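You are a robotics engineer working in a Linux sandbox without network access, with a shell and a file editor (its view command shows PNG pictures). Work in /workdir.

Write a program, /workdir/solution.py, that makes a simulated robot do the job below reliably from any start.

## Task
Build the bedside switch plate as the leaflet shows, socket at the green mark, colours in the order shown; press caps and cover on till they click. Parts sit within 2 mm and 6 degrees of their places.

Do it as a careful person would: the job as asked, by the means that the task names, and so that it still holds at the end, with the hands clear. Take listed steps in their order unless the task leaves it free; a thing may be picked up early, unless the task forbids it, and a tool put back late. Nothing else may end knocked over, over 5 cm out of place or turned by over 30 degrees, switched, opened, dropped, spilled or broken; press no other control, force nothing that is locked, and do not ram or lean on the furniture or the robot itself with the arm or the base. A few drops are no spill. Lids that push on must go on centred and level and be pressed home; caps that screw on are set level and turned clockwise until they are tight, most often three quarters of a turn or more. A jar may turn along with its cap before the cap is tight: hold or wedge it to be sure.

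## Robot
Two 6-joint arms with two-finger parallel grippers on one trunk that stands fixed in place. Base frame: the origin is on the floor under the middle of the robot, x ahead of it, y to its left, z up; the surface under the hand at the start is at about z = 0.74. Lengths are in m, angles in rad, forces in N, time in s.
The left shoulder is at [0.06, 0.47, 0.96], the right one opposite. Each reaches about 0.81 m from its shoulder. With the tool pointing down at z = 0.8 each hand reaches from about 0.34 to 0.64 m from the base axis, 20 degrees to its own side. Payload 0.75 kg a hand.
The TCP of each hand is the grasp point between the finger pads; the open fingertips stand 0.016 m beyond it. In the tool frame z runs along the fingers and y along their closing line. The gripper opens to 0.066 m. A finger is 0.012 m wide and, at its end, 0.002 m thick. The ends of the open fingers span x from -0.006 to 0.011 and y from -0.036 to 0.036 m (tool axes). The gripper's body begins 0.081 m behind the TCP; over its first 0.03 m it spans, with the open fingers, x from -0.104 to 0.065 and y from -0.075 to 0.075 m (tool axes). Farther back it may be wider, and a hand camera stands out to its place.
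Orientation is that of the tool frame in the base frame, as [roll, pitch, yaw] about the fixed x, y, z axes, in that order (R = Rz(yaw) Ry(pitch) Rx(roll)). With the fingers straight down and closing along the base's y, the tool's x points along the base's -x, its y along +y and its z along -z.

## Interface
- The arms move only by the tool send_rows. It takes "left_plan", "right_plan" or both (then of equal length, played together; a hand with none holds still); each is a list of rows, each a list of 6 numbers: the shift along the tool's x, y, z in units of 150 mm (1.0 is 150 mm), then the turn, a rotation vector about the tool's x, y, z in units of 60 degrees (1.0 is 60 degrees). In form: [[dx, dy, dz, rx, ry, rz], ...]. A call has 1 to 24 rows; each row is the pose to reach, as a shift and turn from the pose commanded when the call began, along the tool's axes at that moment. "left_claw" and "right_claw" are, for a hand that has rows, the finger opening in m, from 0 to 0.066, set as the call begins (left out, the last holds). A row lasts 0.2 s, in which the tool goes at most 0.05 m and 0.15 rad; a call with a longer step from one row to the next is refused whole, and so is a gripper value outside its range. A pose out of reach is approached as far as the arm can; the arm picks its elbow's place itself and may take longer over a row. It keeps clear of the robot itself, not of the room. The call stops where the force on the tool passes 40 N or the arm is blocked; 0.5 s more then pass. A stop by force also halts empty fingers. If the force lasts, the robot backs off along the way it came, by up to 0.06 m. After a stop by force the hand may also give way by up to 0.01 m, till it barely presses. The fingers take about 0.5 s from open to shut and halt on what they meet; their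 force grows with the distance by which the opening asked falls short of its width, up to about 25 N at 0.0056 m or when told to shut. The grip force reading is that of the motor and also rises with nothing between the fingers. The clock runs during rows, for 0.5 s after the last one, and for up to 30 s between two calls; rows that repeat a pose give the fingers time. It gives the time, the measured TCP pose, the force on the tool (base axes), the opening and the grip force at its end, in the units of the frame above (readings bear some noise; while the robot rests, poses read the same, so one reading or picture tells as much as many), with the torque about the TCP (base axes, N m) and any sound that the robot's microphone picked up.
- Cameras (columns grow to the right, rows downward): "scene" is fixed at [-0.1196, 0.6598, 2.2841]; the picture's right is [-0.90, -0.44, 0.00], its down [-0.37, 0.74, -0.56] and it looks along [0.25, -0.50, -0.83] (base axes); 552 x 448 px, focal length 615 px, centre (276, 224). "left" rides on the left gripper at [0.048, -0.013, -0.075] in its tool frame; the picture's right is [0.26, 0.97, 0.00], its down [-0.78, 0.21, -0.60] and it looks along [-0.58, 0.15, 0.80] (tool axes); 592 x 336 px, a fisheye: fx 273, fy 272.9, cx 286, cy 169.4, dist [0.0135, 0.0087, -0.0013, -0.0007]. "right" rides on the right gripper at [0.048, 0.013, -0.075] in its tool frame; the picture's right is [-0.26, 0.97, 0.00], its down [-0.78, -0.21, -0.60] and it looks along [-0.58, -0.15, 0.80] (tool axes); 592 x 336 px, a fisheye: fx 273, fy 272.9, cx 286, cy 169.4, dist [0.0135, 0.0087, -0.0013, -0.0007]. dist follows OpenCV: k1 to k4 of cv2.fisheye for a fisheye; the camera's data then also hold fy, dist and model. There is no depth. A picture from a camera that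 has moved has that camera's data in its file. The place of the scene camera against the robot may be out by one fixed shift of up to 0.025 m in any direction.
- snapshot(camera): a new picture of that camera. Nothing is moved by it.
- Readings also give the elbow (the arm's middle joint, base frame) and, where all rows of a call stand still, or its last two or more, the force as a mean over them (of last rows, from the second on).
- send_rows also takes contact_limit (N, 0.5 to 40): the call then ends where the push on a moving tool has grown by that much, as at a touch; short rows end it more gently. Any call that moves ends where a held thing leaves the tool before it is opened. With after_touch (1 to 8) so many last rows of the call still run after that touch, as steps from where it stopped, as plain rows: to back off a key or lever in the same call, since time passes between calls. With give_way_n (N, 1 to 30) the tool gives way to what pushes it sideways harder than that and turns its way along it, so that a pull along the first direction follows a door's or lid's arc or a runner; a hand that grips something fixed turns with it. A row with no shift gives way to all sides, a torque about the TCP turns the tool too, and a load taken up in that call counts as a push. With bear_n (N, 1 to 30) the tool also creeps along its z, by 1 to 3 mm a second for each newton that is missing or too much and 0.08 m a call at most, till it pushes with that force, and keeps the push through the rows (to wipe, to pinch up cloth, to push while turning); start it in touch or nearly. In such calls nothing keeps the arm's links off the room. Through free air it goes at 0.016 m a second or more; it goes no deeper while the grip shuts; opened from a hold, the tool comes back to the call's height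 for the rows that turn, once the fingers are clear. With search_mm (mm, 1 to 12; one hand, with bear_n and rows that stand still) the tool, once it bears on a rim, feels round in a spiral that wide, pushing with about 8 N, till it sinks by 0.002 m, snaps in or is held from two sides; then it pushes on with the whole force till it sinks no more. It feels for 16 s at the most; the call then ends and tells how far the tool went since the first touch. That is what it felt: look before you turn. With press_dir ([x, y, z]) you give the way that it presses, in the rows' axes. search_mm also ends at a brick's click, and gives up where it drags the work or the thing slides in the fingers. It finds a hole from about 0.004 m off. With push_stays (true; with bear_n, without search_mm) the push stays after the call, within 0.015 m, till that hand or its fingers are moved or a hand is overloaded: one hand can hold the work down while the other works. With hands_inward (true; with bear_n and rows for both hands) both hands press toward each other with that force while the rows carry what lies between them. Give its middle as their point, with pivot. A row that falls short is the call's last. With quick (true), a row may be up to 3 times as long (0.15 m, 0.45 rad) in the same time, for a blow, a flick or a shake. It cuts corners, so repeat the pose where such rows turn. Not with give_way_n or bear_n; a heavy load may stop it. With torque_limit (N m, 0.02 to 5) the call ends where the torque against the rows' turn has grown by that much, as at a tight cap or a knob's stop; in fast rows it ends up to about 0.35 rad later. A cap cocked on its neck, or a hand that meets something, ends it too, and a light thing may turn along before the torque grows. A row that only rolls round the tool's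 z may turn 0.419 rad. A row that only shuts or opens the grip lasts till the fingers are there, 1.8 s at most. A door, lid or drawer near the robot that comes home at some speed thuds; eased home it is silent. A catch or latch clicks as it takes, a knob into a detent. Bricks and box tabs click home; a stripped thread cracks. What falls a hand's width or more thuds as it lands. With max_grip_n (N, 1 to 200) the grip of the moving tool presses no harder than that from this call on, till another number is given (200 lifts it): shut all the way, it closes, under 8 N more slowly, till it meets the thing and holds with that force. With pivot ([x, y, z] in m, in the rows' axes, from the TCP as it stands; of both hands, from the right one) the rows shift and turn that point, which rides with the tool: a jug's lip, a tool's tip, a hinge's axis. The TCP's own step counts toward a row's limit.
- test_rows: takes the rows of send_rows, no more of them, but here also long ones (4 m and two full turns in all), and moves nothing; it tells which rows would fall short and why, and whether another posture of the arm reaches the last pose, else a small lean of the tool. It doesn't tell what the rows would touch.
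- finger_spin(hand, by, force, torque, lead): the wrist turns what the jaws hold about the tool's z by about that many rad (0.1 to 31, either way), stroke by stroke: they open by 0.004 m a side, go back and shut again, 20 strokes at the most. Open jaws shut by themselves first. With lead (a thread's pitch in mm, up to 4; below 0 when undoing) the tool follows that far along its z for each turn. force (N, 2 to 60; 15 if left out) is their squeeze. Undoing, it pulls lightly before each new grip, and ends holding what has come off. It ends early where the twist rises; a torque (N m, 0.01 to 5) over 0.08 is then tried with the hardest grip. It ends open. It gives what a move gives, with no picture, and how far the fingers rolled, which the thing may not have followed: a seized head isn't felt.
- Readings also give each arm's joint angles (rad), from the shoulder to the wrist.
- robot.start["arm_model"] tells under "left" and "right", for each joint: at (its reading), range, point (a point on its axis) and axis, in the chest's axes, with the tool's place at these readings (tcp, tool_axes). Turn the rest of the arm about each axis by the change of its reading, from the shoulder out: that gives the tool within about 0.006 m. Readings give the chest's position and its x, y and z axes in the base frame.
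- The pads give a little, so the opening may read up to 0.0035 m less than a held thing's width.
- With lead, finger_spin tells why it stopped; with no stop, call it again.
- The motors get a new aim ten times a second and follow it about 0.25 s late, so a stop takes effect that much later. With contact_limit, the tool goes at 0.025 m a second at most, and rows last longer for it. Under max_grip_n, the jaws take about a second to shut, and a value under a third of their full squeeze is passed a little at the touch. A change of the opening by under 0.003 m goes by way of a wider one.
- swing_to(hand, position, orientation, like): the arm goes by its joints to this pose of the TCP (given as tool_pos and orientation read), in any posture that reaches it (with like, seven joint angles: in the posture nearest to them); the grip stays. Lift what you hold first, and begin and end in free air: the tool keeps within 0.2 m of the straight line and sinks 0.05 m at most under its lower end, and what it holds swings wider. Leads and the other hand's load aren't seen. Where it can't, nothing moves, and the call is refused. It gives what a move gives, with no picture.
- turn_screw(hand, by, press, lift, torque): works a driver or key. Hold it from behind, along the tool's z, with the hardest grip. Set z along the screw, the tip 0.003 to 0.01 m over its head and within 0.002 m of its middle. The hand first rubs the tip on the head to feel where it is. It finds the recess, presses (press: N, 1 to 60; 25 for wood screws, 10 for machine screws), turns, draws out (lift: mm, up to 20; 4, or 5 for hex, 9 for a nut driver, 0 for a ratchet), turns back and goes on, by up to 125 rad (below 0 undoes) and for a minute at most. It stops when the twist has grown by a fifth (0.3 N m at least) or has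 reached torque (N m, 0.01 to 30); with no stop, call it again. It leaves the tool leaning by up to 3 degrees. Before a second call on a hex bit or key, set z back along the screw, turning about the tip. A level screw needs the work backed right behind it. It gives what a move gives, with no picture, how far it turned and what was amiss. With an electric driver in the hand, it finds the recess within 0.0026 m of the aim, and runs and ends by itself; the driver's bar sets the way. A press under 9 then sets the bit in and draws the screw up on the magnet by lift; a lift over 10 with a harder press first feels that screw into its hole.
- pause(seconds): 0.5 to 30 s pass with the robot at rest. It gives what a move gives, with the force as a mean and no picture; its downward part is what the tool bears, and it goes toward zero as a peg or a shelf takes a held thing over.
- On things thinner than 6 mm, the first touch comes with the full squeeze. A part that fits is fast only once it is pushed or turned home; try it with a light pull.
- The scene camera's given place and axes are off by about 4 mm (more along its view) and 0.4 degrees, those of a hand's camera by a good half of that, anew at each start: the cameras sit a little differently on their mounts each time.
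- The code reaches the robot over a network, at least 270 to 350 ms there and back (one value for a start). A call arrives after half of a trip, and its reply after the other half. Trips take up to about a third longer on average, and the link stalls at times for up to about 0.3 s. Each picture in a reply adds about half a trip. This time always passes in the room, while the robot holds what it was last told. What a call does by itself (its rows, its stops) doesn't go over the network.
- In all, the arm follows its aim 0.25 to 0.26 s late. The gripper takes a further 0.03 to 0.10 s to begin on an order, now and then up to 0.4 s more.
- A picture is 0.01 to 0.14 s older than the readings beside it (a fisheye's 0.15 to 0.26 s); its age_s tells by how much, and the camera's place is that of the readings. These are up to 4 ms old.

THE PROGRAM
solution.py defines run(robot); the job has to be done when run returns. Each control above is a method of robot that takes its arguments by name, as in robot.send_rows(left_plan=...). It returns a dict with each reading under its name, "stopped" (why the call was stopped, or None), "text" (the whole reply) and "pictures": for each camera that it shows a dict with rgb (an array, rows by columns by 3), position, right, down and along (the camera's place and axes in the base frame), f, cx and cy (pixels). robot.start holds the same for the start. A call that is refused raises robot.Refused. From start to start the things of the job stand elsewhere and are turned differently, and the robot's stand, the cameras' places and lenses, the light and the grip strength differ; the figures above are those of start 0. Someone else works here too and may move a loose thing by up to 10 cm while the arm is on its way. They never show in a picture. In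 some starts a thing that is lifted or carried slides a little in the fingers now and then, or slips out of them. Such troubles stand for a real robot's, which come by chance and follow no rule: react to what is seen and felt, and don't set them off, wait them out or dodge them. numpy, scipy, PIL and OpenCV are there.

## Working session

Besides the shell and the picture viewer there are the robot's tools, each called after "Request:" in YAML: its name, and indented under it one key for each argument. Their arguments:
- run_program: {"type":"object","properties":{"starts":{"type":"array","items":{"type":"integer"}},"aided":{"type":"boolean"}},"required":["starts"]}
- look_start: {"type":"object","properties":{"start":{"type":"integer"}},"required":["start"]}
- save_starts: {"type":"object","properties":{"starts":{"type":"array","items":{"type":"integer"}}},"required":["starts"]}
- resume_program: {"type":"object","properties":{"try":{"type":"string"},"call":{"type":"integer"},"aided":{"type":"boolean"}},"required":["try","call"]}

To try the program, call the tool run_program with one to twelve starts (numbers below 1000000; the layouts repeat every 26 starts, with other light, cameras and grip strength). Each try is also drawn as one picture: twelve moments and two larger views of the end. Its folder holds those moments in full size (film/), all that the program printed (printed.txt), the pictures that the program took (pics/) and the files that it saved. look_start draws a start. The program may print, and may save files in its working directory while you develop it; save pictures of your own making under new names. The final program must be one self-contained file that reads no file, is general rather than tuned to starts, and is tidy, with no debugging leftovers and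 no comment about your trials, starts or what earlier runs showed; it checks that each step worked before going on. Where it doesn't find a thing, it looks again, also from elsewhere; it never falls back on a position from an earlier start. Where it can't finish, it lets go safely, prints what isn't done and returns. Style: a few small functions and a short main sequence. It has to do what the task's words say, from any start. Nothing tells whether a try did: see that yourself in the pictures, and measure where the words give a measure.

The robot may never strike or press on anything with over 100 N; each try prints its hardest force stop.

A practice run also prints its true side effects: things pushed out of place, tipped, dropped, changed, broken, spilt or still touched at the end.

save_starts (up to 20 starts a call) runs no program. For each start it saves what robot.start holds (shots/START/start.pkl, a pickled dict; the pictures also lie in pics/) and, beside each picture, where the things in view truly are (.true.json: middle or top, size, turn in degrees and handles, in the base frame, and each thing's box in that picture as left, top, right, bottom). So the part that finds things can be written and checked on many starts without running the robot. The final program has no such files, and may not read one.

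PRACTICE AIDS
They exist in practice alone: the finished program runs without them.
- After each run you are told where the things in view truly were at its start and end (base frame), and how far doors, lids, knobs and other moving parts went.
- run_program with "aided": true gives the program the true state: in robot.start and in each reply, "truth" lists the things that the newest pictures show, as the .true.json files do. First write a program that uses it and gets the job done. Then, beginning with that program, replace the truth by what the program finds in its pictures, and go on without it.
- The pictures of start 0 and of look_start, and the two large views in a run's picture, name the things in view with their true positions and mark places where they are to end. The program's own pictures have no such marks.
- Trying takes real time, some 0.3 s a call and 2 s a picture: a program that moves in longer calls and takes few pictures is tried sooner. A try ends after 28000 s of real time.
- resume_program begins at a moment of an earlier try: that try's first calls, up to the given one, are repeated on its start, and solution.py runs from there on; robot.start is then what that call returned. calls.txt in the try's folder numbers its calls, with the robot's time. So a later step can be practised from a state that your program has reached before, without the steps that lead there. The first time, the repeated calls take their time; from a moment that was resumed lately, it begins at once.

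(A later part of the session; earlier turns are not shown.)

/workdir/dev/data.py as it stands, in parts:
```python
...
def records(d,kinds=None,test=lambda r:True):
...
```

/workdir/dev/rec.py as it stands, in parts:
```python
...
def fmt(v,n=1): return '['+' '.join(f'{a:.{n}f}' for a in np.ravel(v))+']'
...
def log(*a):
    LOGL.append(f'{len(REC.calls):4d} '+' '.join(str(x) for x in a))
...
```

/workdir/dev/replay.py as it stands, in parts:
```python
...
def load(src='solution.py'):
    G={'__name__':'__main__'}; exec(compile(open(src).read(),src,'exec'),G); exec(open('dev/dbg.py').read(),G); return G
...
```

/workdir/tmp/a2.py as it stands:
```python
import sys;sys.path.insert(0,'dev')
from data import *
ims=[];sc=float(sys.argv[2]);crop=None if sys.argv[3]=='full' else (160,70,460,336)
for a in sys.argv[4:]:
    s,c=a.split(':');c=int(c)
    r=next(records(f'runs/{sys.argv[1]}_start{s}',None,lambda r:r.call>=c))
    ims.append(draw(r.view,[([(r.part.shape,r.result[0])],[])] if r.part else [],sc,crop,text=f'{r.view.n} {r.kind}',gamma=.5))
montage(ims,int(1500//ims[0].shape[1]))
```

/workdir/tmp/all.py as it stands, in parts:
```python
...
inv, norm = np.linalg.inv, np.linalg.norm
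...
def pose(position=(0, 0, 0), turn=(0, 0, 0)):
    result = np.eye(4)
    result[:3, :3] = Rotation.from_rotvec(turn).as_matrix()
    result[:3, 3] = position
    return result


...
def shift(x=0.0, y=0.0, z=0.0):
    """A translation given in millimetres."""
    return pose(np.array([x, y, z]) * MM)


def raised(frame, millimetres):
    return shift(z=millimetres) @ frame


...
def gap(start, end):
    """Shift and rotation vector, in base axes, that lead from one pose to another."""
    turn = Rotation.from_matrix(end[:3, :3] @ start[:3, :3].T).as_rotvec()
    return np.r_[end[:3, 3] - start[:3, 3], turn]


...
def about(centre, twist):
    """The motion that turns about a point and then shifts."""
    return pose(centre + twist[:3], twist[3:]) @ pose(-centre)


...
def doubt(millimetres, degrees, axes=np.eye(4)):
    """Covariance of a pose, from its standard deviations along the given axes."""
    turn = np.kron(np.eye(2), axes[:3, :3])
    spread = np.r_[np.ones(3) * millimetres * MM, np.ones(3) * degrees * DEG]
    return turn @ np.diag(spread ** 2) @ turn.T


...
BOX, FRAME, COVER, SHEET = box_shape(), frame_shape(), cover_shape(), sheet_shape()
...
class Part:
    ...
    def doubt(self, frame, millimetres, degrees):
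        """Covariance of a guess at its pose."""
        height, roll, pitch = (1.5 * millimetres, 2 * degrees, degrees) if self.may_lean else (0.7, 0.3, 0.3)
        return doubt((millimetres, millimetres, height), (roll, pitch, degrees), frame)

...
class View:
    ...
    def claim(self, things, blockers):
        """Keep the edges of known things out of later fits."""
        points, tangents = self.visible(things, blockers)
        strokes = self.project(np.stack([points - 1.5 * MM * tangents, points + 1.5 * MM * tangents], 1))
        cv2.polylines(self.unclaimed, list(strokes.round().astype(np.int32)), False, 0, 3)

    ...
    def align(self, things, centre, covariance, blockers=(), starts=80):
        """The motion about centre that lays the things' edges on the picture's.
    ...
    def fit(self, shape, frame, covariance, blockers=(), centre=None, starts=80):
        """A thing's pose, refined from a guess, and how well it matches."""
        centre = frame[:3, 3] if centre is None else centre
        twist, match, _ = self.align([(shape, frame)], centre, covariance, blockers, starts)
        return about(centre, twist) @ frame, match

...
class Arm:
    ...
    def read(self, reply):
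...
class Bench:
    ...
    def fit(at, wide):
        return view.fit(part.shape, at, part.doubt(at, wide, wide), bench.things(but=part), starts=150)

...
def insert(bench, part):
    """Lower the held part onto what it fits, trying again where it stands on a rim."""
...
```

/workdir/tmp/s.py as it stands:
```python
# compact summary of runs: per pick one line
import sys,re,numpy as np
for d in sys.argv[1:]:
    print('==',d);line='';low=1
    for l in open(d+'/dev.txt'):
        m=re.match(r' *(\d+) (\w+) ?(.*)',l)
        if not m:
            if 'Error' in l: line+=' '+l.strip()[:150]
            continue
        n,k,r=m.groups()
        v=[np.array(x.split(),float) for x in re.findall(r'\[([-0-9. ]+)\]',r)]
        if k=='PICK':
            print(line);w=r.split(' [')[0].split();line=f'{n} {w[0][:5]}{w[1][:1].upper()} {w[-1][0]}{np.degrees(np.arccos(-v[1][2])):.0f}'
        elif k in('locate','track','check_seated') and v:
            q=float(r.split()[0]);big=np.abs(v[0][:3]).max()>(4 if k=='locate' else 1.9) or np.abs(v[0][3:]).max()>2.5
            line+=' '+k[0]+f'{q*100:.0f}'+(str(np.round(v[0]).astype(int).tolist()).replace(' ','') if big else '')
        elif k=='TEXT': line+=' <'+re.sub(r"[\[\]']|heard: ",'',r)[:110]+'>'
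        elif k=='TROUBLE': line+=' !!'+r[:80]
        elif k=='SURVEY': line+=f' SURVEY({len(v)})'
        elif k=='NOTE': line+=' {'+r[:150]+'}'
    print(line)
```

```bash
cd /workdir && python3 tmp/c3.py 022_start82 545 585 | cut -c1-170; echo; python3 tmp/c3.py 022_start82 585 749 | grep -E 'check|heard' | cut -c1-170; echo;  python3 tmp/c3.py 022_start80 566 584 | cut -c1-170;  python3 tmp/c3.py 022_start80 585 640 | grep -E 'check|heard' | cut -c1-170
```

```text
545 mv(123 -198 -18) miss(-2 2 2) F[-1 0 -12]
546 track 0.84 [-0.4 0.4 0.3 0.2 -0.0 0.1]
547 mv(-3 -34 71) miss(3 -2 -5) F[-6 -4 1]
548 track 0.72 [-0.2 0.0 -6.6 -0.4 -0.3 -0.1] | cover[5 1 38] y0 t11
549 mv(-2 -33 59) miss(1 1 -0) F[0 1 4]
550 track 0.77 [0.0 -0.3 -0.1 0.0 -0.0 -0.1] | cover[3 4 29] y-1 t11
551 mv(-2 -33 52) miss(-0 1 0) F[2 -1 4]
552 track 0.72 [0.0 0.2 -0.1 -0.2 -0.0 0.0] | cover[2 4 21] y0 t11
553 mv(-2 -33 41) miss(-0 0 1) F[3 1 5]
554 mv(-9 -39 42) miss(2 2 -1) F[8 3 -3]
555 mv(-7 -37 41) miss(-0 -0 -0) F[4 2 1]
557 mv(-6 -33 72) miss(1 -1 -5) F[0 1 -8]
558 mv(-3 -47 87) miss(-0 -0 -1) F[15 9 -2]
559 check_seated 0.61 [-2.2 -1.4 4.6 3.5 -0.0 0.1] | cover[-2 -1 1] y0 t0
560 mv(-3 -70 51) miss(0 1 1) F[13 9 -4]
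561 mv(-3 -70 16) miss(-0 -0 1) F[-2 -1 4]
562 mv(-4 -52 16) miss(-0 -4 1) F[-16 -9 6]
563 mv(-3 -70 51) miss(1 -2 -1) F[0 1 -9]
564 mv(-3 -47 87) miss(-1 -0 -0) F[-10 -6 1]
565 check_seated 0.60 [-2.4 1.0 1.8 0.3 -0.1 -0.0] | pilot[77 1 1] y0 t0 | orang[77 1 1] y1 t0 | cover[-2 2 0] y0 t0
566 mv(-9 -5 49) miss(1 -1 0) F[-14 -9 1]
567 mv(-9 -5 18) miss(-0 2 12) F[4 2 23]
568 mv(-9 -5 51) miss(-0 1 -2) F[6 3 -8]
569 mv(-9 -5 49) miss(0 1 -1) F[16 10 -3]
570 mv(-9 -5 13) miss(-0 2 17) F[1 0 27]
571 mv(-9 -5 51) miss(-0 -0 -1) F[2 0 -8]
572 mv(-79 -10 49) miss(1 -1 -1) F[-16 -14 1]
573 TEXT ['heard: pop'] | mv(-79 -10 13) miss(-0 1 17) F[4 3 26]
574 mv(-79 -10 51) miss(0 1 -1) F[8 5 -6]
575 mv(61 0 49) miss(-3 -0 2) F[15 8 -4]
576 mv(61 0 13) miss(-1 1 16) F[-2 0 32]
577 mv(61 0 51) miss(0 1 4) F[1 1 -7]
578 mv(-9 -5 49) miss(0 -1 1) F[-14 -10 1]
579 mv(-9 -5 10) miss(1 0 20) F[-8 -6 31]
580 mv(-9 -5 51) miss(-1 -0 -2) F[2 0 -7] | NOTE p005 | TROUBLE it does not go home | NOTE recover
582 mv(-10 -5 84) miss(0 -0 -5) F[0 1 -8]
584 mv(-3 -47 87) miss(-0 -1 -4) F[14 9 -4]
585 check_seated 0.60 [-3.4 0.9 1.9 0.3 -0.4 -0.1] | cover[-3 2 0] y0 t0

585 check_seated 0.60 [-3.4 0.9 1.9 0.3 -0.4 -0.1] | cover[-3 2 0] y0 t0
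605 check_seated 0.60 [-3.6 1.1 1.9 0.3 -0.4 -0.1] | pilot[77 1 1] y0 t0 | cover[-3 2 0] y0 t0
625 check_seated 0.60 [-3.3 1.0 1.7 0.3 -0.2 -0.1] | pilot[77 1 1] y0 t0 | orang[76 1 1] y0 t0 | cover[-3 2 0] y0 t0
645 check_seated 0.61 [-2.9 1.0 1.8 0.2 0.1 0.0] | pilot[77 1 1] y0 t0 | orang[76 1 1] y0 t0 | cover[-3 2 0] y0 t0
665 check_seated 0.59 [-3.1 1.0 3.2 2.8 -0.3 -0.0] | pilot[77 1 1] y0 t0 | orang[76 1 1] y0 t0 | cover[-3 2 0] y0 t0
671 check_seated 0.60 [2.0 -1.1 3.0 -0.0 0.0 0.2] | cover[2 0 1] y0 t0
673 TEXT ['heard: snap'] | mv(-9 -5 18) miss(-1 1 12) F[6 2 21]
730 TEXT ['heard: snap'] | mv(68 1 23) miss(2 -0 11) F[-2 -2 27]

566 track 0.86 [0.0 0.0 -0.1 -0.2 -0.1 -0.0] | cover[6 1 43] y0 t11
567 mv(-8 -40 54) miss(0 1 -1) F[1 0 4]
568 track 0.85 [0.1 -0.4 -0.3 -0.3 -0.1 -0.0] | cover[3 4 29] y0 t11
569 mv(-8 -40 46) miss(-1 -0 0) F[2 1 4]
570 track 0.84 [-0.1 0.2 0.2 -0.1 -0.1 0.0] | cover[2 3 23] y0 t11
571 mv(-8 -40 36) miss(-1 0 1) F[3 2 6]
572 mv(-15 -46 37) miss(2 1 -1) F[14 7 -3]
573 mv(-13 -45 36) miss(0 0 -0) F[-6 -4 -1]
575 mv(-12 -41 68) miss(1 -3 -8) F[-1 0 -8]
576 mv(-9 -53 87) miss(-1 0 -0) F[14 10 -2]
577 check_seated 0.72 [1.8 -1.0 3.6 0.6 1.1 0.3] | cover[0 0 1] y0 t0
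578 mv(131 -9 51) miss(0 1 1) F[9 4 0]
579 mv(131 -9 16) miss(1 1 1) F[3 0 5]
580 mv(112 -9 16) miss(5 1 -1) F[-12 -7 3]
581 mv(131 -9 51) miss(2 -0 0) F[-1 -0 -8]
582 mv(-9 -53 87) miss(-0 0 -0) F[-11 -11 -1]
583 check_seated 0.73 [0.9 -1.1 3.7 0.6 0.9 0.7] | cover[-1 0 1] y0 t0
584 mv(130 -9 51) miss(-1 1 2) F[10 4 -1]
589 check_seated 0.69 [2.0 -1.1 3.9 0.6 1.8 1.7] | cover[-1 0 1] y1 t0
595 check_seated 0.71 [2.2 -1.0 4.0 0.5 1.8 1.9] | cover[-1 0 1] y1 t0
601 check_seated 0.69 [0.2 -0.9 3.5 0.2 0.5 1.6] | cover[-1 0 1] y1 t0
610 check_seated 0.71 [2.1 -0.9 3.8 0.5 1.8 2.0] | cover[-1 0 1] y1 t0
616 check_seated 0.70 [1.0 -0.9 3.5 0.4 1.0 1.8] | cover[-1 0 1] y1 t0
622 check_seated 0.69 [1.5 -0.9 3.6 0.3 1.4 2.0] | cover[-1 0 1] y1 t0
628 check_seated 0.71 [-0.1 -0.8 3.2 0.1 0.3 1.6] | cover[-1 0 1] y1 t0
634 check_seated 0.70 [0.8 -0.5 3.3 0.1 0.6 0.7] | cover[0 0 1] y0 t0
636 TEXT ['heard: snap'] | mv(-12 -11 18) miss(-0 1 11) F[0 -0 22]
```

```bash
cd /workdir && grep -E '^ (577|583|589|595|601) cal' runs/022_start80/dev.txt | cut -c1-70;  grep -E '^ (559|565) cal' runs/022_start82/dev.txt | cut -c1-70; python3 tmp/a2.py 022 1.25 full 80:577 80:595 82:559 82:565 78:529 78:535
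```

```text
 577 cal right 0.82 [-0.8 0.3 1.3 -0.0 0.1 0.1] [8 -5 7 44 14 5 -3 -2 
 583 cal right 0.84 [0.1 -0.1 0.0 -0.0 0.0 0.0] [8 -5 7 44 15 4 -3 -2 
 589 cal right 0.85 [-0.1 0.1 0.3 -0.0 0.1 -0.0] [8 -5 7 44 16 4 -2 -2
 595 cal right 0.85 [-0.1 0.1 -0.4 0.0 0.1 -0.0] [8 -4 7 45 16 4 -2 -2
 601 cal right 0.84 [0.3 0.0 0.3 -0.0 -0.0 -0.0] [8 -4 7 45 16 4 -2 -2
 559 cal right 0.78 [-2.4 2.0 -0.7 0.3 0.4 -0.2] [75 -6 3 12 -16 77 13
 565 cal right 0.84 [0.3 -0.2 -0.1 0.1 0.0 -0.0] [74 -6 3 13 -17 76 13
```

View /workdir/tmp/a.png

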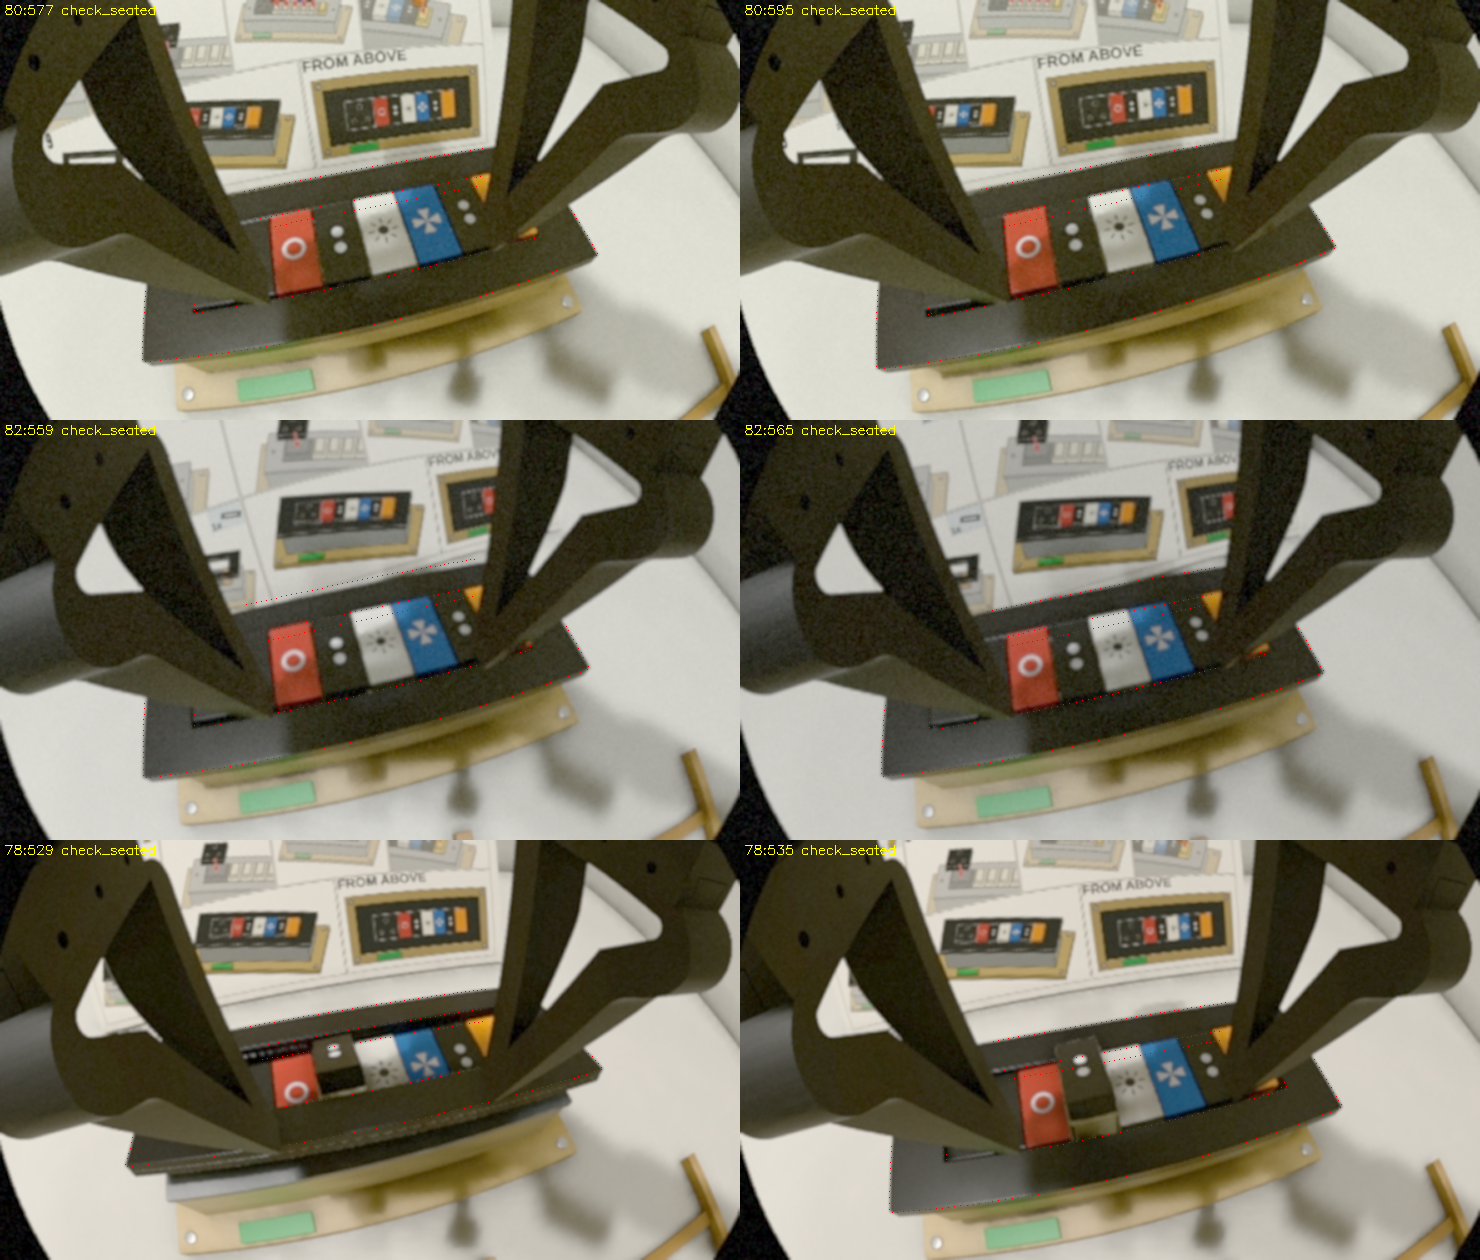

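```bash
cd /workdir && python3 tmp/s.py runs/01[4-9]_* runs/02[01]_* 2>/dev/null | grep cover | grep snap | cut -c1-200 | head -20; echo; for d in runs/01[4-7]_* runs/02[12]_*; do grep -A8 PICK $d/dev.txt | awk -v d=$d '/PICK/{w=$NF; n=$3" "$4" "$5} /move/{o=$NF} /track/{ if (w!=int(w*10+.5)/10 && (w*10-int(w*10+.5))^2>1e-6) print d,n,w,o,$0}' ; done | cut -c1-150 | head -30
```

```text
440 coverP r0 l86 l85 t86 t85 t84 t82 <snap> {p cov 1}
446 coverP r0 l88 l87 t83 t82 t81 t81 <snap> {p cov 1}
526 coverP r0 l89 l87 t88 t83 t82 t84 t84 t83 <snap> {p cov 1}
499 coverP r0 l87 l81 t82 t82 t80 t81 <pop> <snap> {p cov 1} {p soc 0} {p red 0} {p bla 0} <snap> {p whi 1} {p blu 0} {p bla 0} {p ora 0} {p cov 0}
470 coverP r0 <stops so far: 1, the hardest at 40 N> l85 <stops so far: 1, the hardest at 40 N> l87 <stops so far: 1, the hardest at 40 N> <stops so far: 1, the hardest at 40 N> <stops so far: 1, the 
535 coverP r0 l83 l76 t78 t78 t73 t74 <snap> {p cov 1}
523 coverP r0 l88 l87 t83 t80 t81 t81 <snap> {p cov 1}
534 coverP r0 l83 l81 t79 t76 t74 t76 {p cov 0} <snap> {p cov 1}
583 coverP r0 l87 l86 t80 t81 t83 t82 <snap> {p cov 1}
585 coverP r0 l87 l88 t86 t81 t81 t81 <snap> {p cov 1}
542 coverP r0 l87 l87 t85 t84 t78 t82 <snap> {p cov 1}
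450 coverP r0 l88 l86 t84 t85 t83 t82 {p cov 0} {p cov 0} <snap> {p cov 1}
357 redR r12 l64 l59 t70 t71 t69 t68 t70 t71 t72[-2,0,-1,0,8,0] t72 !!it did not click <snap> {recover} t68[1,0,2,0,0,0] <stopped in row 7 (right hand): the force on the tool passed its limit at 40 N 
433 whiteR r12 l86 l88 t77 t85 t93 t92 <snap> t89 t87 !!it did not click {recover} <stopped in row 21 (right hand): the force on the tool passed its limit at 54 N (the readings are from after th> !!th
462 coverP r0 l88 l87 t84 t82 t85 t84 t82 t83 {p cov 0} <snap> {p cov 1}
464 coverP r0 l86 l87 t85 t84 t82 t81 {p cov 0} <snap> {p cov 1}
505 coverP r0 l84 l88 t93 t79 t76 t79 <snap> {p011}
562 coverP r0 l83 l87 t92 t86 t84 t78 t81[0,0,1,2,-3,0] t78 <snap> {p011}
545 coverP r0 l80 l86 t84 t82 t73 t72 <snap> {p011}
499 coverP r0 l88 l89 t93 t89 t90 t81 <snap> {p011}
```

```bash
cd /workdir && cat > tmp/o1.py <<'EOF'
import glob,re
for d in sorted(glob.glob('runs/0[12]*_start*/dev.txt')):
    L=open(d).read().split('\n')
    for i,l in enumerate(L):
        if ' PICK ' in l:
            w=float(l.split()[-1])
            if abs(w*10-round(w*10))>1e-3:
                for k in range(i+1,min(i+25,len(L))):
                    if ' track ' in L[k] or 'TROUBLE' in L[k]:
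                        o=[x for x in L[i:k] if ' move ' in x]
                        print(d[5:-8],l[10:].split(' [')[0],'%.1f'%w,o[-1].split()[-1] if o else '',L[k][5:60]);break
EOF
python3 tmp/o1.py | tail -32
```

```text
013_start9 socket module right 54.0 o42.9 track 0.43 [2.1 -1.3 -1.1 -3.7 -6.1 0.1]
015_start61 socket module right 54.0 o43.3 track 0.51 [-1.9 0.1 -1.6 -3.8 -7.6 -1.3]
016_start61 socket module right 54.0 o42.9 track 0.48 [-3.1 0.8 -1.2 -3.3 -6.5 -1.8]
017_start61 socket module right 54.0 o42.9 track 0.45 [2.9 -1.7 -1.8 -3.0 -8.4 0.4]
017_start62 cover plate right 196.2 o66.0 TROUBLE the fingers did not close on it
017_start64 socket module left 54.0 o43.5 track 0.36 [3.2 1.2 -0.7 -0.9 -0.1 0.8]
017_start64 socket module left 53.9 o65.6 TROUBLE out of the left arm's reach
021_start86 switch module left 32.5 o41.8 TROUBLE the fingers did not close on it
021_start86 switch module left 32.5 o65.8 TROUBLE it is not where it was seen
022_start87 switch module left 49.1 o46.8 track 0.45 [0.3 -0.5 1.8 -0.1 -4.8 0.5]
022_start87 switch module left 40.9 o65.8 TROUBLE it is not where it was seen
022_start87 switch module left 40.9 o58.8 TROUBLE the fingers did not close on it
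022_start87 switch module left 40.9 o65.7 TROUBLE it is not where it was seen
022_start87 switch module left 46.6 o65.7 TROUBLE the fingers did not close on it
022_start87 switch module left 46.6 o66.0 TROUBLE it is not where it was seen
```

```bash
cd /workdir && cat > tmp/i1.py <<'EOF'
import sys;sys.path.insert(0,'dev')
from data import *
def f(v): return fmt(v*U,1)
for d in sum((runs(p) for p in sys.argv[1:]),[]):
    for r in records(d,('check_seated',),lambda r:r.part.shape is COVER):
        view,b,part=r.view,r.bench,r.part;seat=b.box@part.seat
        caps=[(p.shape,p.pose) for p in b.parts if p.clicks and p.seated]
        c=seat[:3,3]
        tw,m,_=view.align(caps,c,doubt(1.5,.3),[(COVER,raised(seat,-1))])
        M=about(c,tw);caps=[(s,M@p) for s,p in caps];seat2=M@seat
        view.claim(caps,[(COVER,raised(seat,-1))])
        guesses=[np.eye(4)]+[shift(x,y,7)@pose(turn=(-.05*y,.01*x,0)) for x,y in product((-5,0,5),repeat=2) if x or y]
        fits=[view.fit(COVER,seat2@g,doubt((3,3,.7),(.3,.2,1),b.box) if i==0 else doubt((4,4,2),(3,.4,1),b.box),caps) for i,g in enumerate(guesses)]
        fr,mm=max(fits[1:],key=lambda f:f[1])
        print(view.n,'T',fmt(gap(np.eye(4),inv(seat)@r.truth)[:3]*1e3,0),r.tilt,'caps %.2f'%m,fmt(gap(np.eye(4),inv(seat)@seat2)[:3]*1e3),'flat %.2f'%fits[0][1],f(gap(np.eye(4),inv(seat2)@fits[0][0])),'alt %.2f'%mm,fmt(gap(np.eye(4),inv(seat2)@fr)*U,0))
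EOF
python3 tmp/i1.py '022*'
```

```text
78:529 T [4 8 11] 13 caps 0.42 [0.3 -1.0 3.1] flat 0.55 [3.3 1.8 1.1 0.2 -0.1 -0.0] alt 0.74 [3 7 9 -13 1 -2]
78:535 T [5 -2 6] 3 caps 0.53 [0.3 -1.7 2.3] flat 0.58 [-1.6 -0.4 1.5 0.0 0.0 -0.6] alt 0.73 [4 -2 5 -0 3 0]
78:541 T [0 0 1] 0 caps 0.53 [0.2 -1.5 3.0] flat 0.94 [-0.2 0.7 -0.2 -0.2 -0.1 0.8] alt 0.95 [-0 1 -0 -0 -0 1]
80:577 T [0 0 1] 0 caps 0.62 [-0.8 -2.0 3.4] flat 0.89 [1.4 0.9 -0.1 0.2 0.1 0.2] alt 0.90 [2 1 0 0 0 0]
80:583 T [-1 0 1] 0 caps 0.63 [-0.8 -1.9 3.3] flat 0.87 [0.5 0.8 0.0 0.2 0.1 0.6] alt 0.73 [5 1 3 4 3 1]
80:589 T [-1 0 1] 0 caps 0.62 [-0.8 -1.7 3.2] flat 0.87 [0.3 0.6 0.1 0.2 0.1 1.2] alt 0.66 [-4 1 2 4 -3 0]
80:595 T [-1 0 1] 0 caps 0.61 [-0.7 -1.5 3.2] flat 0.86 [0.2 0.5 0.1 0.1 0.1 1.1] alt 0.84 [3 0 1 1 2 2]
80:601 T [-1 0 1] 0 caps 0.62 [-0.7 -1.4 3.1] flat 0.86 [0.1 0.5 0.1 0.1 0.1 1.2] alt 0.84 [3 0 1 0 2 2]
80:610 T [-1 0 1] 0 caps 0.63 [-0.7 -1.5 3.0] flat 0.86 [0.2 0.5 0.1 0.1 0.1 1.2] alt 0.85 [3 0 1 0 2 2]
80:616 T [-1 0 1] 0 caps 0.61 [-0.7 -1.4 2.9] flat 0.86 [0.1 0.5 0.1 0.1 0.1 1.1] alt 0.85 [3 0 1 0 2 2]
80:622 T [-1 0 1] 0 caps 0.63 [-0.7 -1.3 2.9] flat 0.88 [-0.1 0.5 0.2 0.0 0.1 1.1] alt 0.84 [3 0 1 0 2 2]
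80:628 T [-1 0 1] 0 caps 0.62 [-0.8 -1.4 3.0] flat 0.88 [0.3 0.5 0.1 0.1 0.1 1.1] alt 0.85 [3 0 1 0 2 2]
80:634 T [0 0 1] 0 caps 0.62 [-0.8 -0.7 2.7] flat 0.88 [0.8 0.2 0.3 0.0 0.1 0.1] alt 0.84 [3 0 1 0 2 1]
82:559 T [-2 -1 1] 0 caps 0.58 [-1.1 -1.6 3.5] flat 0.81 [-1.0 -0.5 -0.5 0.1 0.0 0.1] alt 0.71 [-4 -0 -1 1 -2 -1]
82:565 T [-2 2 0] 0 caps 0.57 [-1.0 -0.4 3.1] flat 0.89 [-1.3 1.4 -1.4 -0.1 0.0 0.0] alt 0.76 [2 1 -1 -0 2 1]
82:585 T [-3 2 0] 0 caps 0.59 [-1.0 -0.5 3.3] flat 0.88 [-1.9 1.3 -1.4 0.0 0.1 -0.0] alt 0.77 [1 1 -1 -0 2 1]
82:605 T [-3 2 0] 0 caps 0.61 [-0.9 -0.5 3.4] flat 0.90 [-1.9 1.5 -1.5 -0.1 0.0 0.0] alt 0.78 [1 1 -1 -0 2 1]
82:625 T [-3 2 0] 0 caps 0.60 [-1.0 -0.4 3.2] flat 0.88 [-1.8 1.4 -1.5 -0.1 0.0 -0.1] alt 0.66 [-5 -1 -1 2 -2 -1]
82:645 T [-3 2 0] 0 caps 0.60 [-0.9 -0.3 3.1] flat 0.89 [-2.0 1.3 -1.3 -0.2 0.0 -0.1] alt 0.62 [-5 -1 -0 2 -2 -1]
82:665 T [-3 2 0] 0 caps 0.60 [-0.8 -0.4 3.3] flat 0.87 [-2.1 0.8 -1.4 -0.1 0.1 0.0] alt 0.77 [0 1 -1 -0 2 1]
82:671 T [2 -0 1] 0 caps 0.57 [0.7 0.0 1.9] flat 0.77 [1.2 -1.0 1.0 -0.1 0.0 0.2] alt 0.69 [3 -1 2 -0 2 1]
```

```bash
cd /workdir && python3 tmp/c3.py 022_start80 104 150 | cut -c1-150 | sed 's/track \(....\) [^|]*/t\1 /' | paste - - - - - | cut -c1-330; python3 tmp/c3.py 022_start80 207 235 | cut -c1-150 | sed 's/track \(....\) [^|]*/t\1 /' | paste - - - - - | cut -c1-330; cat tmp/a3.py | head -30
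```

```text
104 t0.60 	105 mv(-77 -12 53) miss(2 -1 -3) F[-16 -14 -1]	106 t0.58 | wide [-66 -1 45] y0 t0	107 mv(-77 -12 41) miss(1 -0 -2) F[-14 -12 2]	108 t0.61 | wide [-66 0 35] y0 t0
109 mv(-78 -12 33) miss(0 0 1) F[-3 -2 4]	110 t0.65 | wide [-67 1 29] y0 t0	111 mv(-77 -12 22) miss(-1 1 5) F[1 1 9]	112 mv(-77 -12 41) miss(0 -1 -5) F[2 1 -8]	113 t0.65 | wide [-67 -1 32] y0 t0
114 mv(-77 -12 33) miss(-0 1 2) F[-11 -9 2]	115 t0.63 | wide [-68 1 31] y0 t0	116 mv(-77 -12 22) miss(-1 1 5) F[2 2 12]	117 mv(-77 -13 41) miss(1 -1 -3) F[1 2 -7]	118 t0.63 | wide [-66 -1 34] y0 t0
119 mv(-77 -13 33) miss(-0 0 -1) F[-5 -5 3]	120 t0.66 | wide [-67 1 28] y0 t0	121 mv(-77 -13 22) miss(-1 2 5) F[3 4 12]	122 mv(-77 -12 41) miss(-0 0 -1) F[1 2 -7]	123 t0.63 | wide [-68 1 36] y0 t0
124 mv(-77 -12 33) miss(-0 -0 -1) F[-6 -5 2]	125 t0.65 | wide [-67 1 27] y0 t0	126 mv(-77 -12 22) miss(-1 0 5) F[2 3 10]	127 mv(-78 -12 41) miss(1 -1 -1) F[-0 -0 -8]	128 t0.61 | wide [-68 -1 35] y0 t1
129 mv(-78 -12 33) miss(-0 1 3) F[-14 -12 1]	130 t0.60 | wide [-68 2 31] y0 t1	131 mv(-78 -12 22) miss(-3 3 6) F[11 10 12]	132 mv(-77 -13 41) miss(0 -1 -1) F[15 14 -5]	133 t0.62 | wide [-67 0 35] y0 t1
134 mv(-76 -13 33) miss(-2 2 2) F[2 3 4]	135 t0.62 | wide [-69 3 31] y0 t0 | leafl[-66 202 68] y-2 t0	136 mv(-77 -13 22) miss(-2 3 6) F[-3 -2 9]	137 mv(-78 -12 41) miss(1 -0 -1) F[-1 -1 -7]	138 t0.63 | wide [-67 1 35] y0 t1
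139 mv(-78 -12 33) miss(-1 1 1) F[3 2 4]	140 t0.59 | wide [-69 3 29] y0 t1 | leafl[-66 202 68] y-2 t0	141 mv(-78 -11 22) miss(-2 2 6) F[6 6 13]	142 mv(-78 -13 41) miss(-1 2 2) F[15 12 -6]	143 t0.59 | wide [-69 2 39] y0 t0
144 mv(-78 -13 32) miss(-0 -0 0) F[-1 -1 4]	145 t0.65 | wide [-68 0 28] y0 t1	146 mv(-78 -13 23) miss(0 0 0) F[-0 -2 4]	147 mv(-78 -13 18) miss(-0 0 0) F[1 2 5]	148 mv(-78 -13 18) miss(0 -0 0) F[4 4 -0]
150 mv(-78 -13 50) miss(1 -2 -2) F[0 -1 -7]				
207 mv(-24 -11 42) miss(-0 0 2) F[1 1 5]	208 t0.73 | switc[-15 1 38] y0 t1	209 mv(-23 -11 34) miss(-0 0 1) F[1 0 5]	210 t0.77 | switc[-12 1 29] y0 t1	211 mv(-23 -11 24) miss(-1 1 5) F[4 4 14]
212 mv(-23 -11 42) miss(1 1 4) F[8 5 -5]	213 t0.73 | switc[-11 1 40] y0 t1	214 mv(-24 -11 33) miss(-0 -0 -0) F[-1 -1 4]	215 t0.77 | switc[-12 0 27] y0 t1	216 mv(-24 -12 23) miss(-1 1 6) F[-10 -8 10]
217 mv(-24 -12 41) miss(-0 0 0) F[1 1 -8]	218 t0.77 | switc[-13 1 36] y0 t1	219 mv(-23 -12 34) miss(-0 -1 -1) F[-12 -8 2]	220 t0.77 | switc[-12 0 28] y0 t1	221 mv(-24 -12 23) miss(-1 1 6) F[-1 -0 11]
222 mv(-23 -11 42) miss(2 1 -0) F[-0 -0 -8]	223 t0.76 | switc[-10 3 36] y0 t1	224 mv(-23 -11 33) miss(-0 2 2) F[3 0 5]	225 t0.77 | switc[-11 4 30] y0 t1	226 mv(-23 -11 23) miss(-1 2 7) F[-2 -1 10]
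227 mv(-24 -11 42) miss(0 -1 -0) F[-0 -1 -7]	228 t0.75 | switc[-12 1 35] y-1 t1	229 mv(-24 -12 33) miss(-0 0 -1) F[-12 -8 1]	230 t0.75 | switc[-13 1 26] y0 t1	231 mv(-24 -12 23) miss(0 0 0) F[3 1 4]
232 mv(-24 -11 18) miss(0 -0 0) F[-3 -2 5]	233 mv(-24 -12 18) miss(-0 0 2) F[-5 -4 -1]	235 mv(-24 -11 53) miss(0 1 -0) F[0 -0 -8]		
import sys;sys.path.insert(0,'dev')
from data import *
# error (in box axes) of tracked poses over the box
out={}
for d in runs(sys.argv[1]):
    row={}
    for r in records(d,['track'],lambda r:r.side=='right' and norm(gap(r.box@r.part.seat,r.prior)[:2])<.01):
        if r.truth is None: continue
        c=pose((0,0,r.part.shape.height/2));e=gap(inv(r.box)@r.truth@c,inv(r.box)@r.result[0]@c)*U
        row.setdefault(r.part.name,[]).append(e)
    print(d[-7:],' '.join(k[:2]+k.split()[1][0]+'%d'%len(a)+fmt(np.mean(a,0)[:2]*10,0)+'%.0f'%(10*norm(np.std(a,0)[:2])) for k,a in row.items()))
```

```bash
cd /workdir && python3 tmp/s.py runs/01[67]_* runs/02[12]_* 2>/dev/null | python3 -c "
import sys,re,collections
C={}
for l in sys.stdin:
    w=l.split()
    if len(w)>3 and w[2][0]=='r' and '!!' not in l:
        n=len(re.findall(r' t\d+',l))
        if n>=4: C.setdefault(w[1][-1] if w[1][-1] in 'MP' else 'frame' if 'grid' in w[1] else 'cap',collections.Counter())[(n-2)//2]+=1
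for k,c in C.items(): print(k,sorted(c.items()))
"; python3 tmp/a3.py '022*'; python3 tmp/a3.py '021*' | cut -c1-330
```

```text
frame [(1, 22), (2, 4), (3, 1)]
M [(1, 120), (2, 26), (3, 15), (5, 2), (8, 2)]
cap [(1, 129), (2, 17), (3, 4), (4, 1)]
P [(1, 10), (2, 2)]
start78 grf3[4 -0]3 som3[6 -5]5 swm17[5 -6]6 lam3[7 -9]5 sof3[2 -3]3 rer5[15 -8]4 blr6[-2 -11]4 whr3[7 -9]3 blr3[4 -10]5 orl5[7 -15]4 cop3[0 -5]6
start80 grf3[2 4]4 som17[9 -8]4 swm29[7 -9]7 lam3[9 4]10 sof3[5 -6]4 rer3[-1 -1]3 blr6[-1 -2]8 whr3[12 -2]2 blr3[-13 -5]4 orl5[-1 -9]6 cop3[-4 -7]4
start82 grf3[10 7]5 som3[6 -9]4 swm17[5 -10]5 lam7[8 -4]7 sof3[-3 -4]4 rer3[9 -8]6 blr8[1 -9]7 whr3[4 -11]2 blr5[2 -9]6 orl3[5 -12]4 cop3[4 -7]3
start87 grf5[7 2]4 som3[3 -2]3
start61 grf3[3 4]3 som3[6 -2]2 swm23[1 -3]8 lam5[-4 -9]7 sof3[-1 -0]4 rer9[10 0]6 blr6[-2 -8]5 whr3[-7 -6]7 blr3[1 -11]2 orl3[6 -9]4 cop108[-136 5]92
start78 grf3[2 2]6 som3[4 -1]3 swm23[3 -8]8 lam3[2 -2]3 sof3[2 1]4 rer3[14 -11]6 blr6[-3 -8]7 whr3[-3 -9]4 blr5[-1 -12]4 orl3[8 -12]5 cop3[-2 -9]9
start79 grf5[6 3]4 som3[3 -4]2 swm29[-5 -7]7 lam3[-4 -10]3 sof3[-4 -8]3 rer3[0 -3]3 blr10[-7 -10]4 whr3[-1 -9]7 blr5[-0 -10]4 orl5[4 -15]6 cop3[5 -19]13
start80 grf3[-3 0]3 som5[5 -9]5 swm15[6 -9]11 lam3[-6 -8]3 sof3[-2 -8]4 rer3[-4 -8]4 blr6[-8 -7]5 whr3[2 -10]2 blr3[-12 -11]5 orl3[-2 -11]8 cop27[-253 -1]140
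start82 grf3[12 7]8
start83 grf3[6 1]5 som3[7 -4]3 swm17[-3 1]9 lam5[-3 -8]4 sof3[-4 -7]4 rer3[-4 -8]4 blr6[-6 -7]4 whr3[-10 -9]4 blr3[-5 -12]3 orl3[-9 -10]3 cop3[1 -15]10
start84 grf3[-8 5]3 som3[-1 -10]2 swm15[1 -11]7 lam3[-2 4]4 sof3[-4 8]4 rer3[-2 -2]3 blr6[-5 -3]4 whr3[-2 -2]4 blr5[-7 -7]4 orl3[1 -1]8 cop3[7 -4]4
start85 grf3[15 6]4 som3[8 -7]5 swm19[3 -5]14 lam3[-12 7]5 sof3[2 8]6 rer3[-1 6]4 blr10[7 -0]10 whr3[4 7]2 blr3[12 3]4 orl3[-12 -4]7 cop3[-2 -9]2
start86 grf3[4 1]5 som3[7 -8]4 swm21[-0 -6]6 lam5[-8 -8]10 sof3[-3 -9]4 rer3[-2 -5]3 blr6[-2 -6]6 whr3[6 -9]3 blr3[7 -7]6 orl3[4 -9]5 cop3[1 -5]2
start87 grf3[13 -2]3 som3[3 -11]2 swm6[-1 -8]4
```

```bash
cd /workdir && cat > tmp/h1.py <<'EOF'
import sys,pickle,glob,re,collections
for f in sorted(sum((glob.glob(f'runs/{p}/log.pkl') for p in sys.argv[1:]),[])):
    st,calls=pickle.load(open(f,'rb'));C=collections.Counter()
    for n,k,r in calls:
        for l in r['text'].split('\n'):
            if l.startswith('heard'): C.update(w.strip()[:12] for w in l[6:].split(','))
    print(f[5:-8],dict(C),end=' | ')
EOF
python3 tmp/h1.py '01[4-7]*' '02[12]*'
```

```text
014_start36 {'snap': 8} | 014_start37 {'snap': 8} | 014_start38 {'snap': 8} | 014_start39 {'snap': 11, 'pop': 3} | 014_start40 {'snap': 8} | 014_start41 {} | 014_start42 {'snap': 8} | 014_start43 {'snap': 8} | 014_start44 {'snap': 8} | 014_start45 {} | 015_start53 {} | 015_start55 {} | 015_start56 {} | 015_start57 {'snap': 8} | 015_start58 {} | 015_start60 {} | 015_start61 {} | 015_start62 {} | 015_start64 {'snap': 9, 'pop': 1} | 015_start66 {} | 015_start67 {'snap': 8, 'pop': 2} | 015_start71 {} | 016_start55 {'snap': 9, 'pop': 1} | 016_start56 {'snap': 8} | 016_start58 {'snap': 2} | 016_start61 {'snap': 4, 'pop': 1} | 016_start62 {'snap': 7} | 016_start66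 {} | 016_start67 {'snap': 8} | 016_start71 {'snap': 8} | 017_start58 {'snap': 8} | 017_start61 {} | 017_start62 {'snap': 7, 'pop': 1} | 017_start64 {'snap': 8} | 017_start66 {'snap': 8} | 017_start81 {'snap': 8} | 021_start61 {'snap': 7} | 021_start78 {'snap': 7} | 021_start79 {'snap': 8} | 021_start80 {'snap': 7} | 021_start82 {} | 021_start83 {'snap': 8} | 021_start84 {'snap': 8} | 021_start85 {'snap': 8} | 021_start86 {'snap': 7} | 021_start87 {} | 022_start78 {'snap': 11, 'pop': 4} | 022_start80 {'snap': 8} | 022_start82 {'snap': 9, 'pop': 1} | 022_start87 {} | 
```

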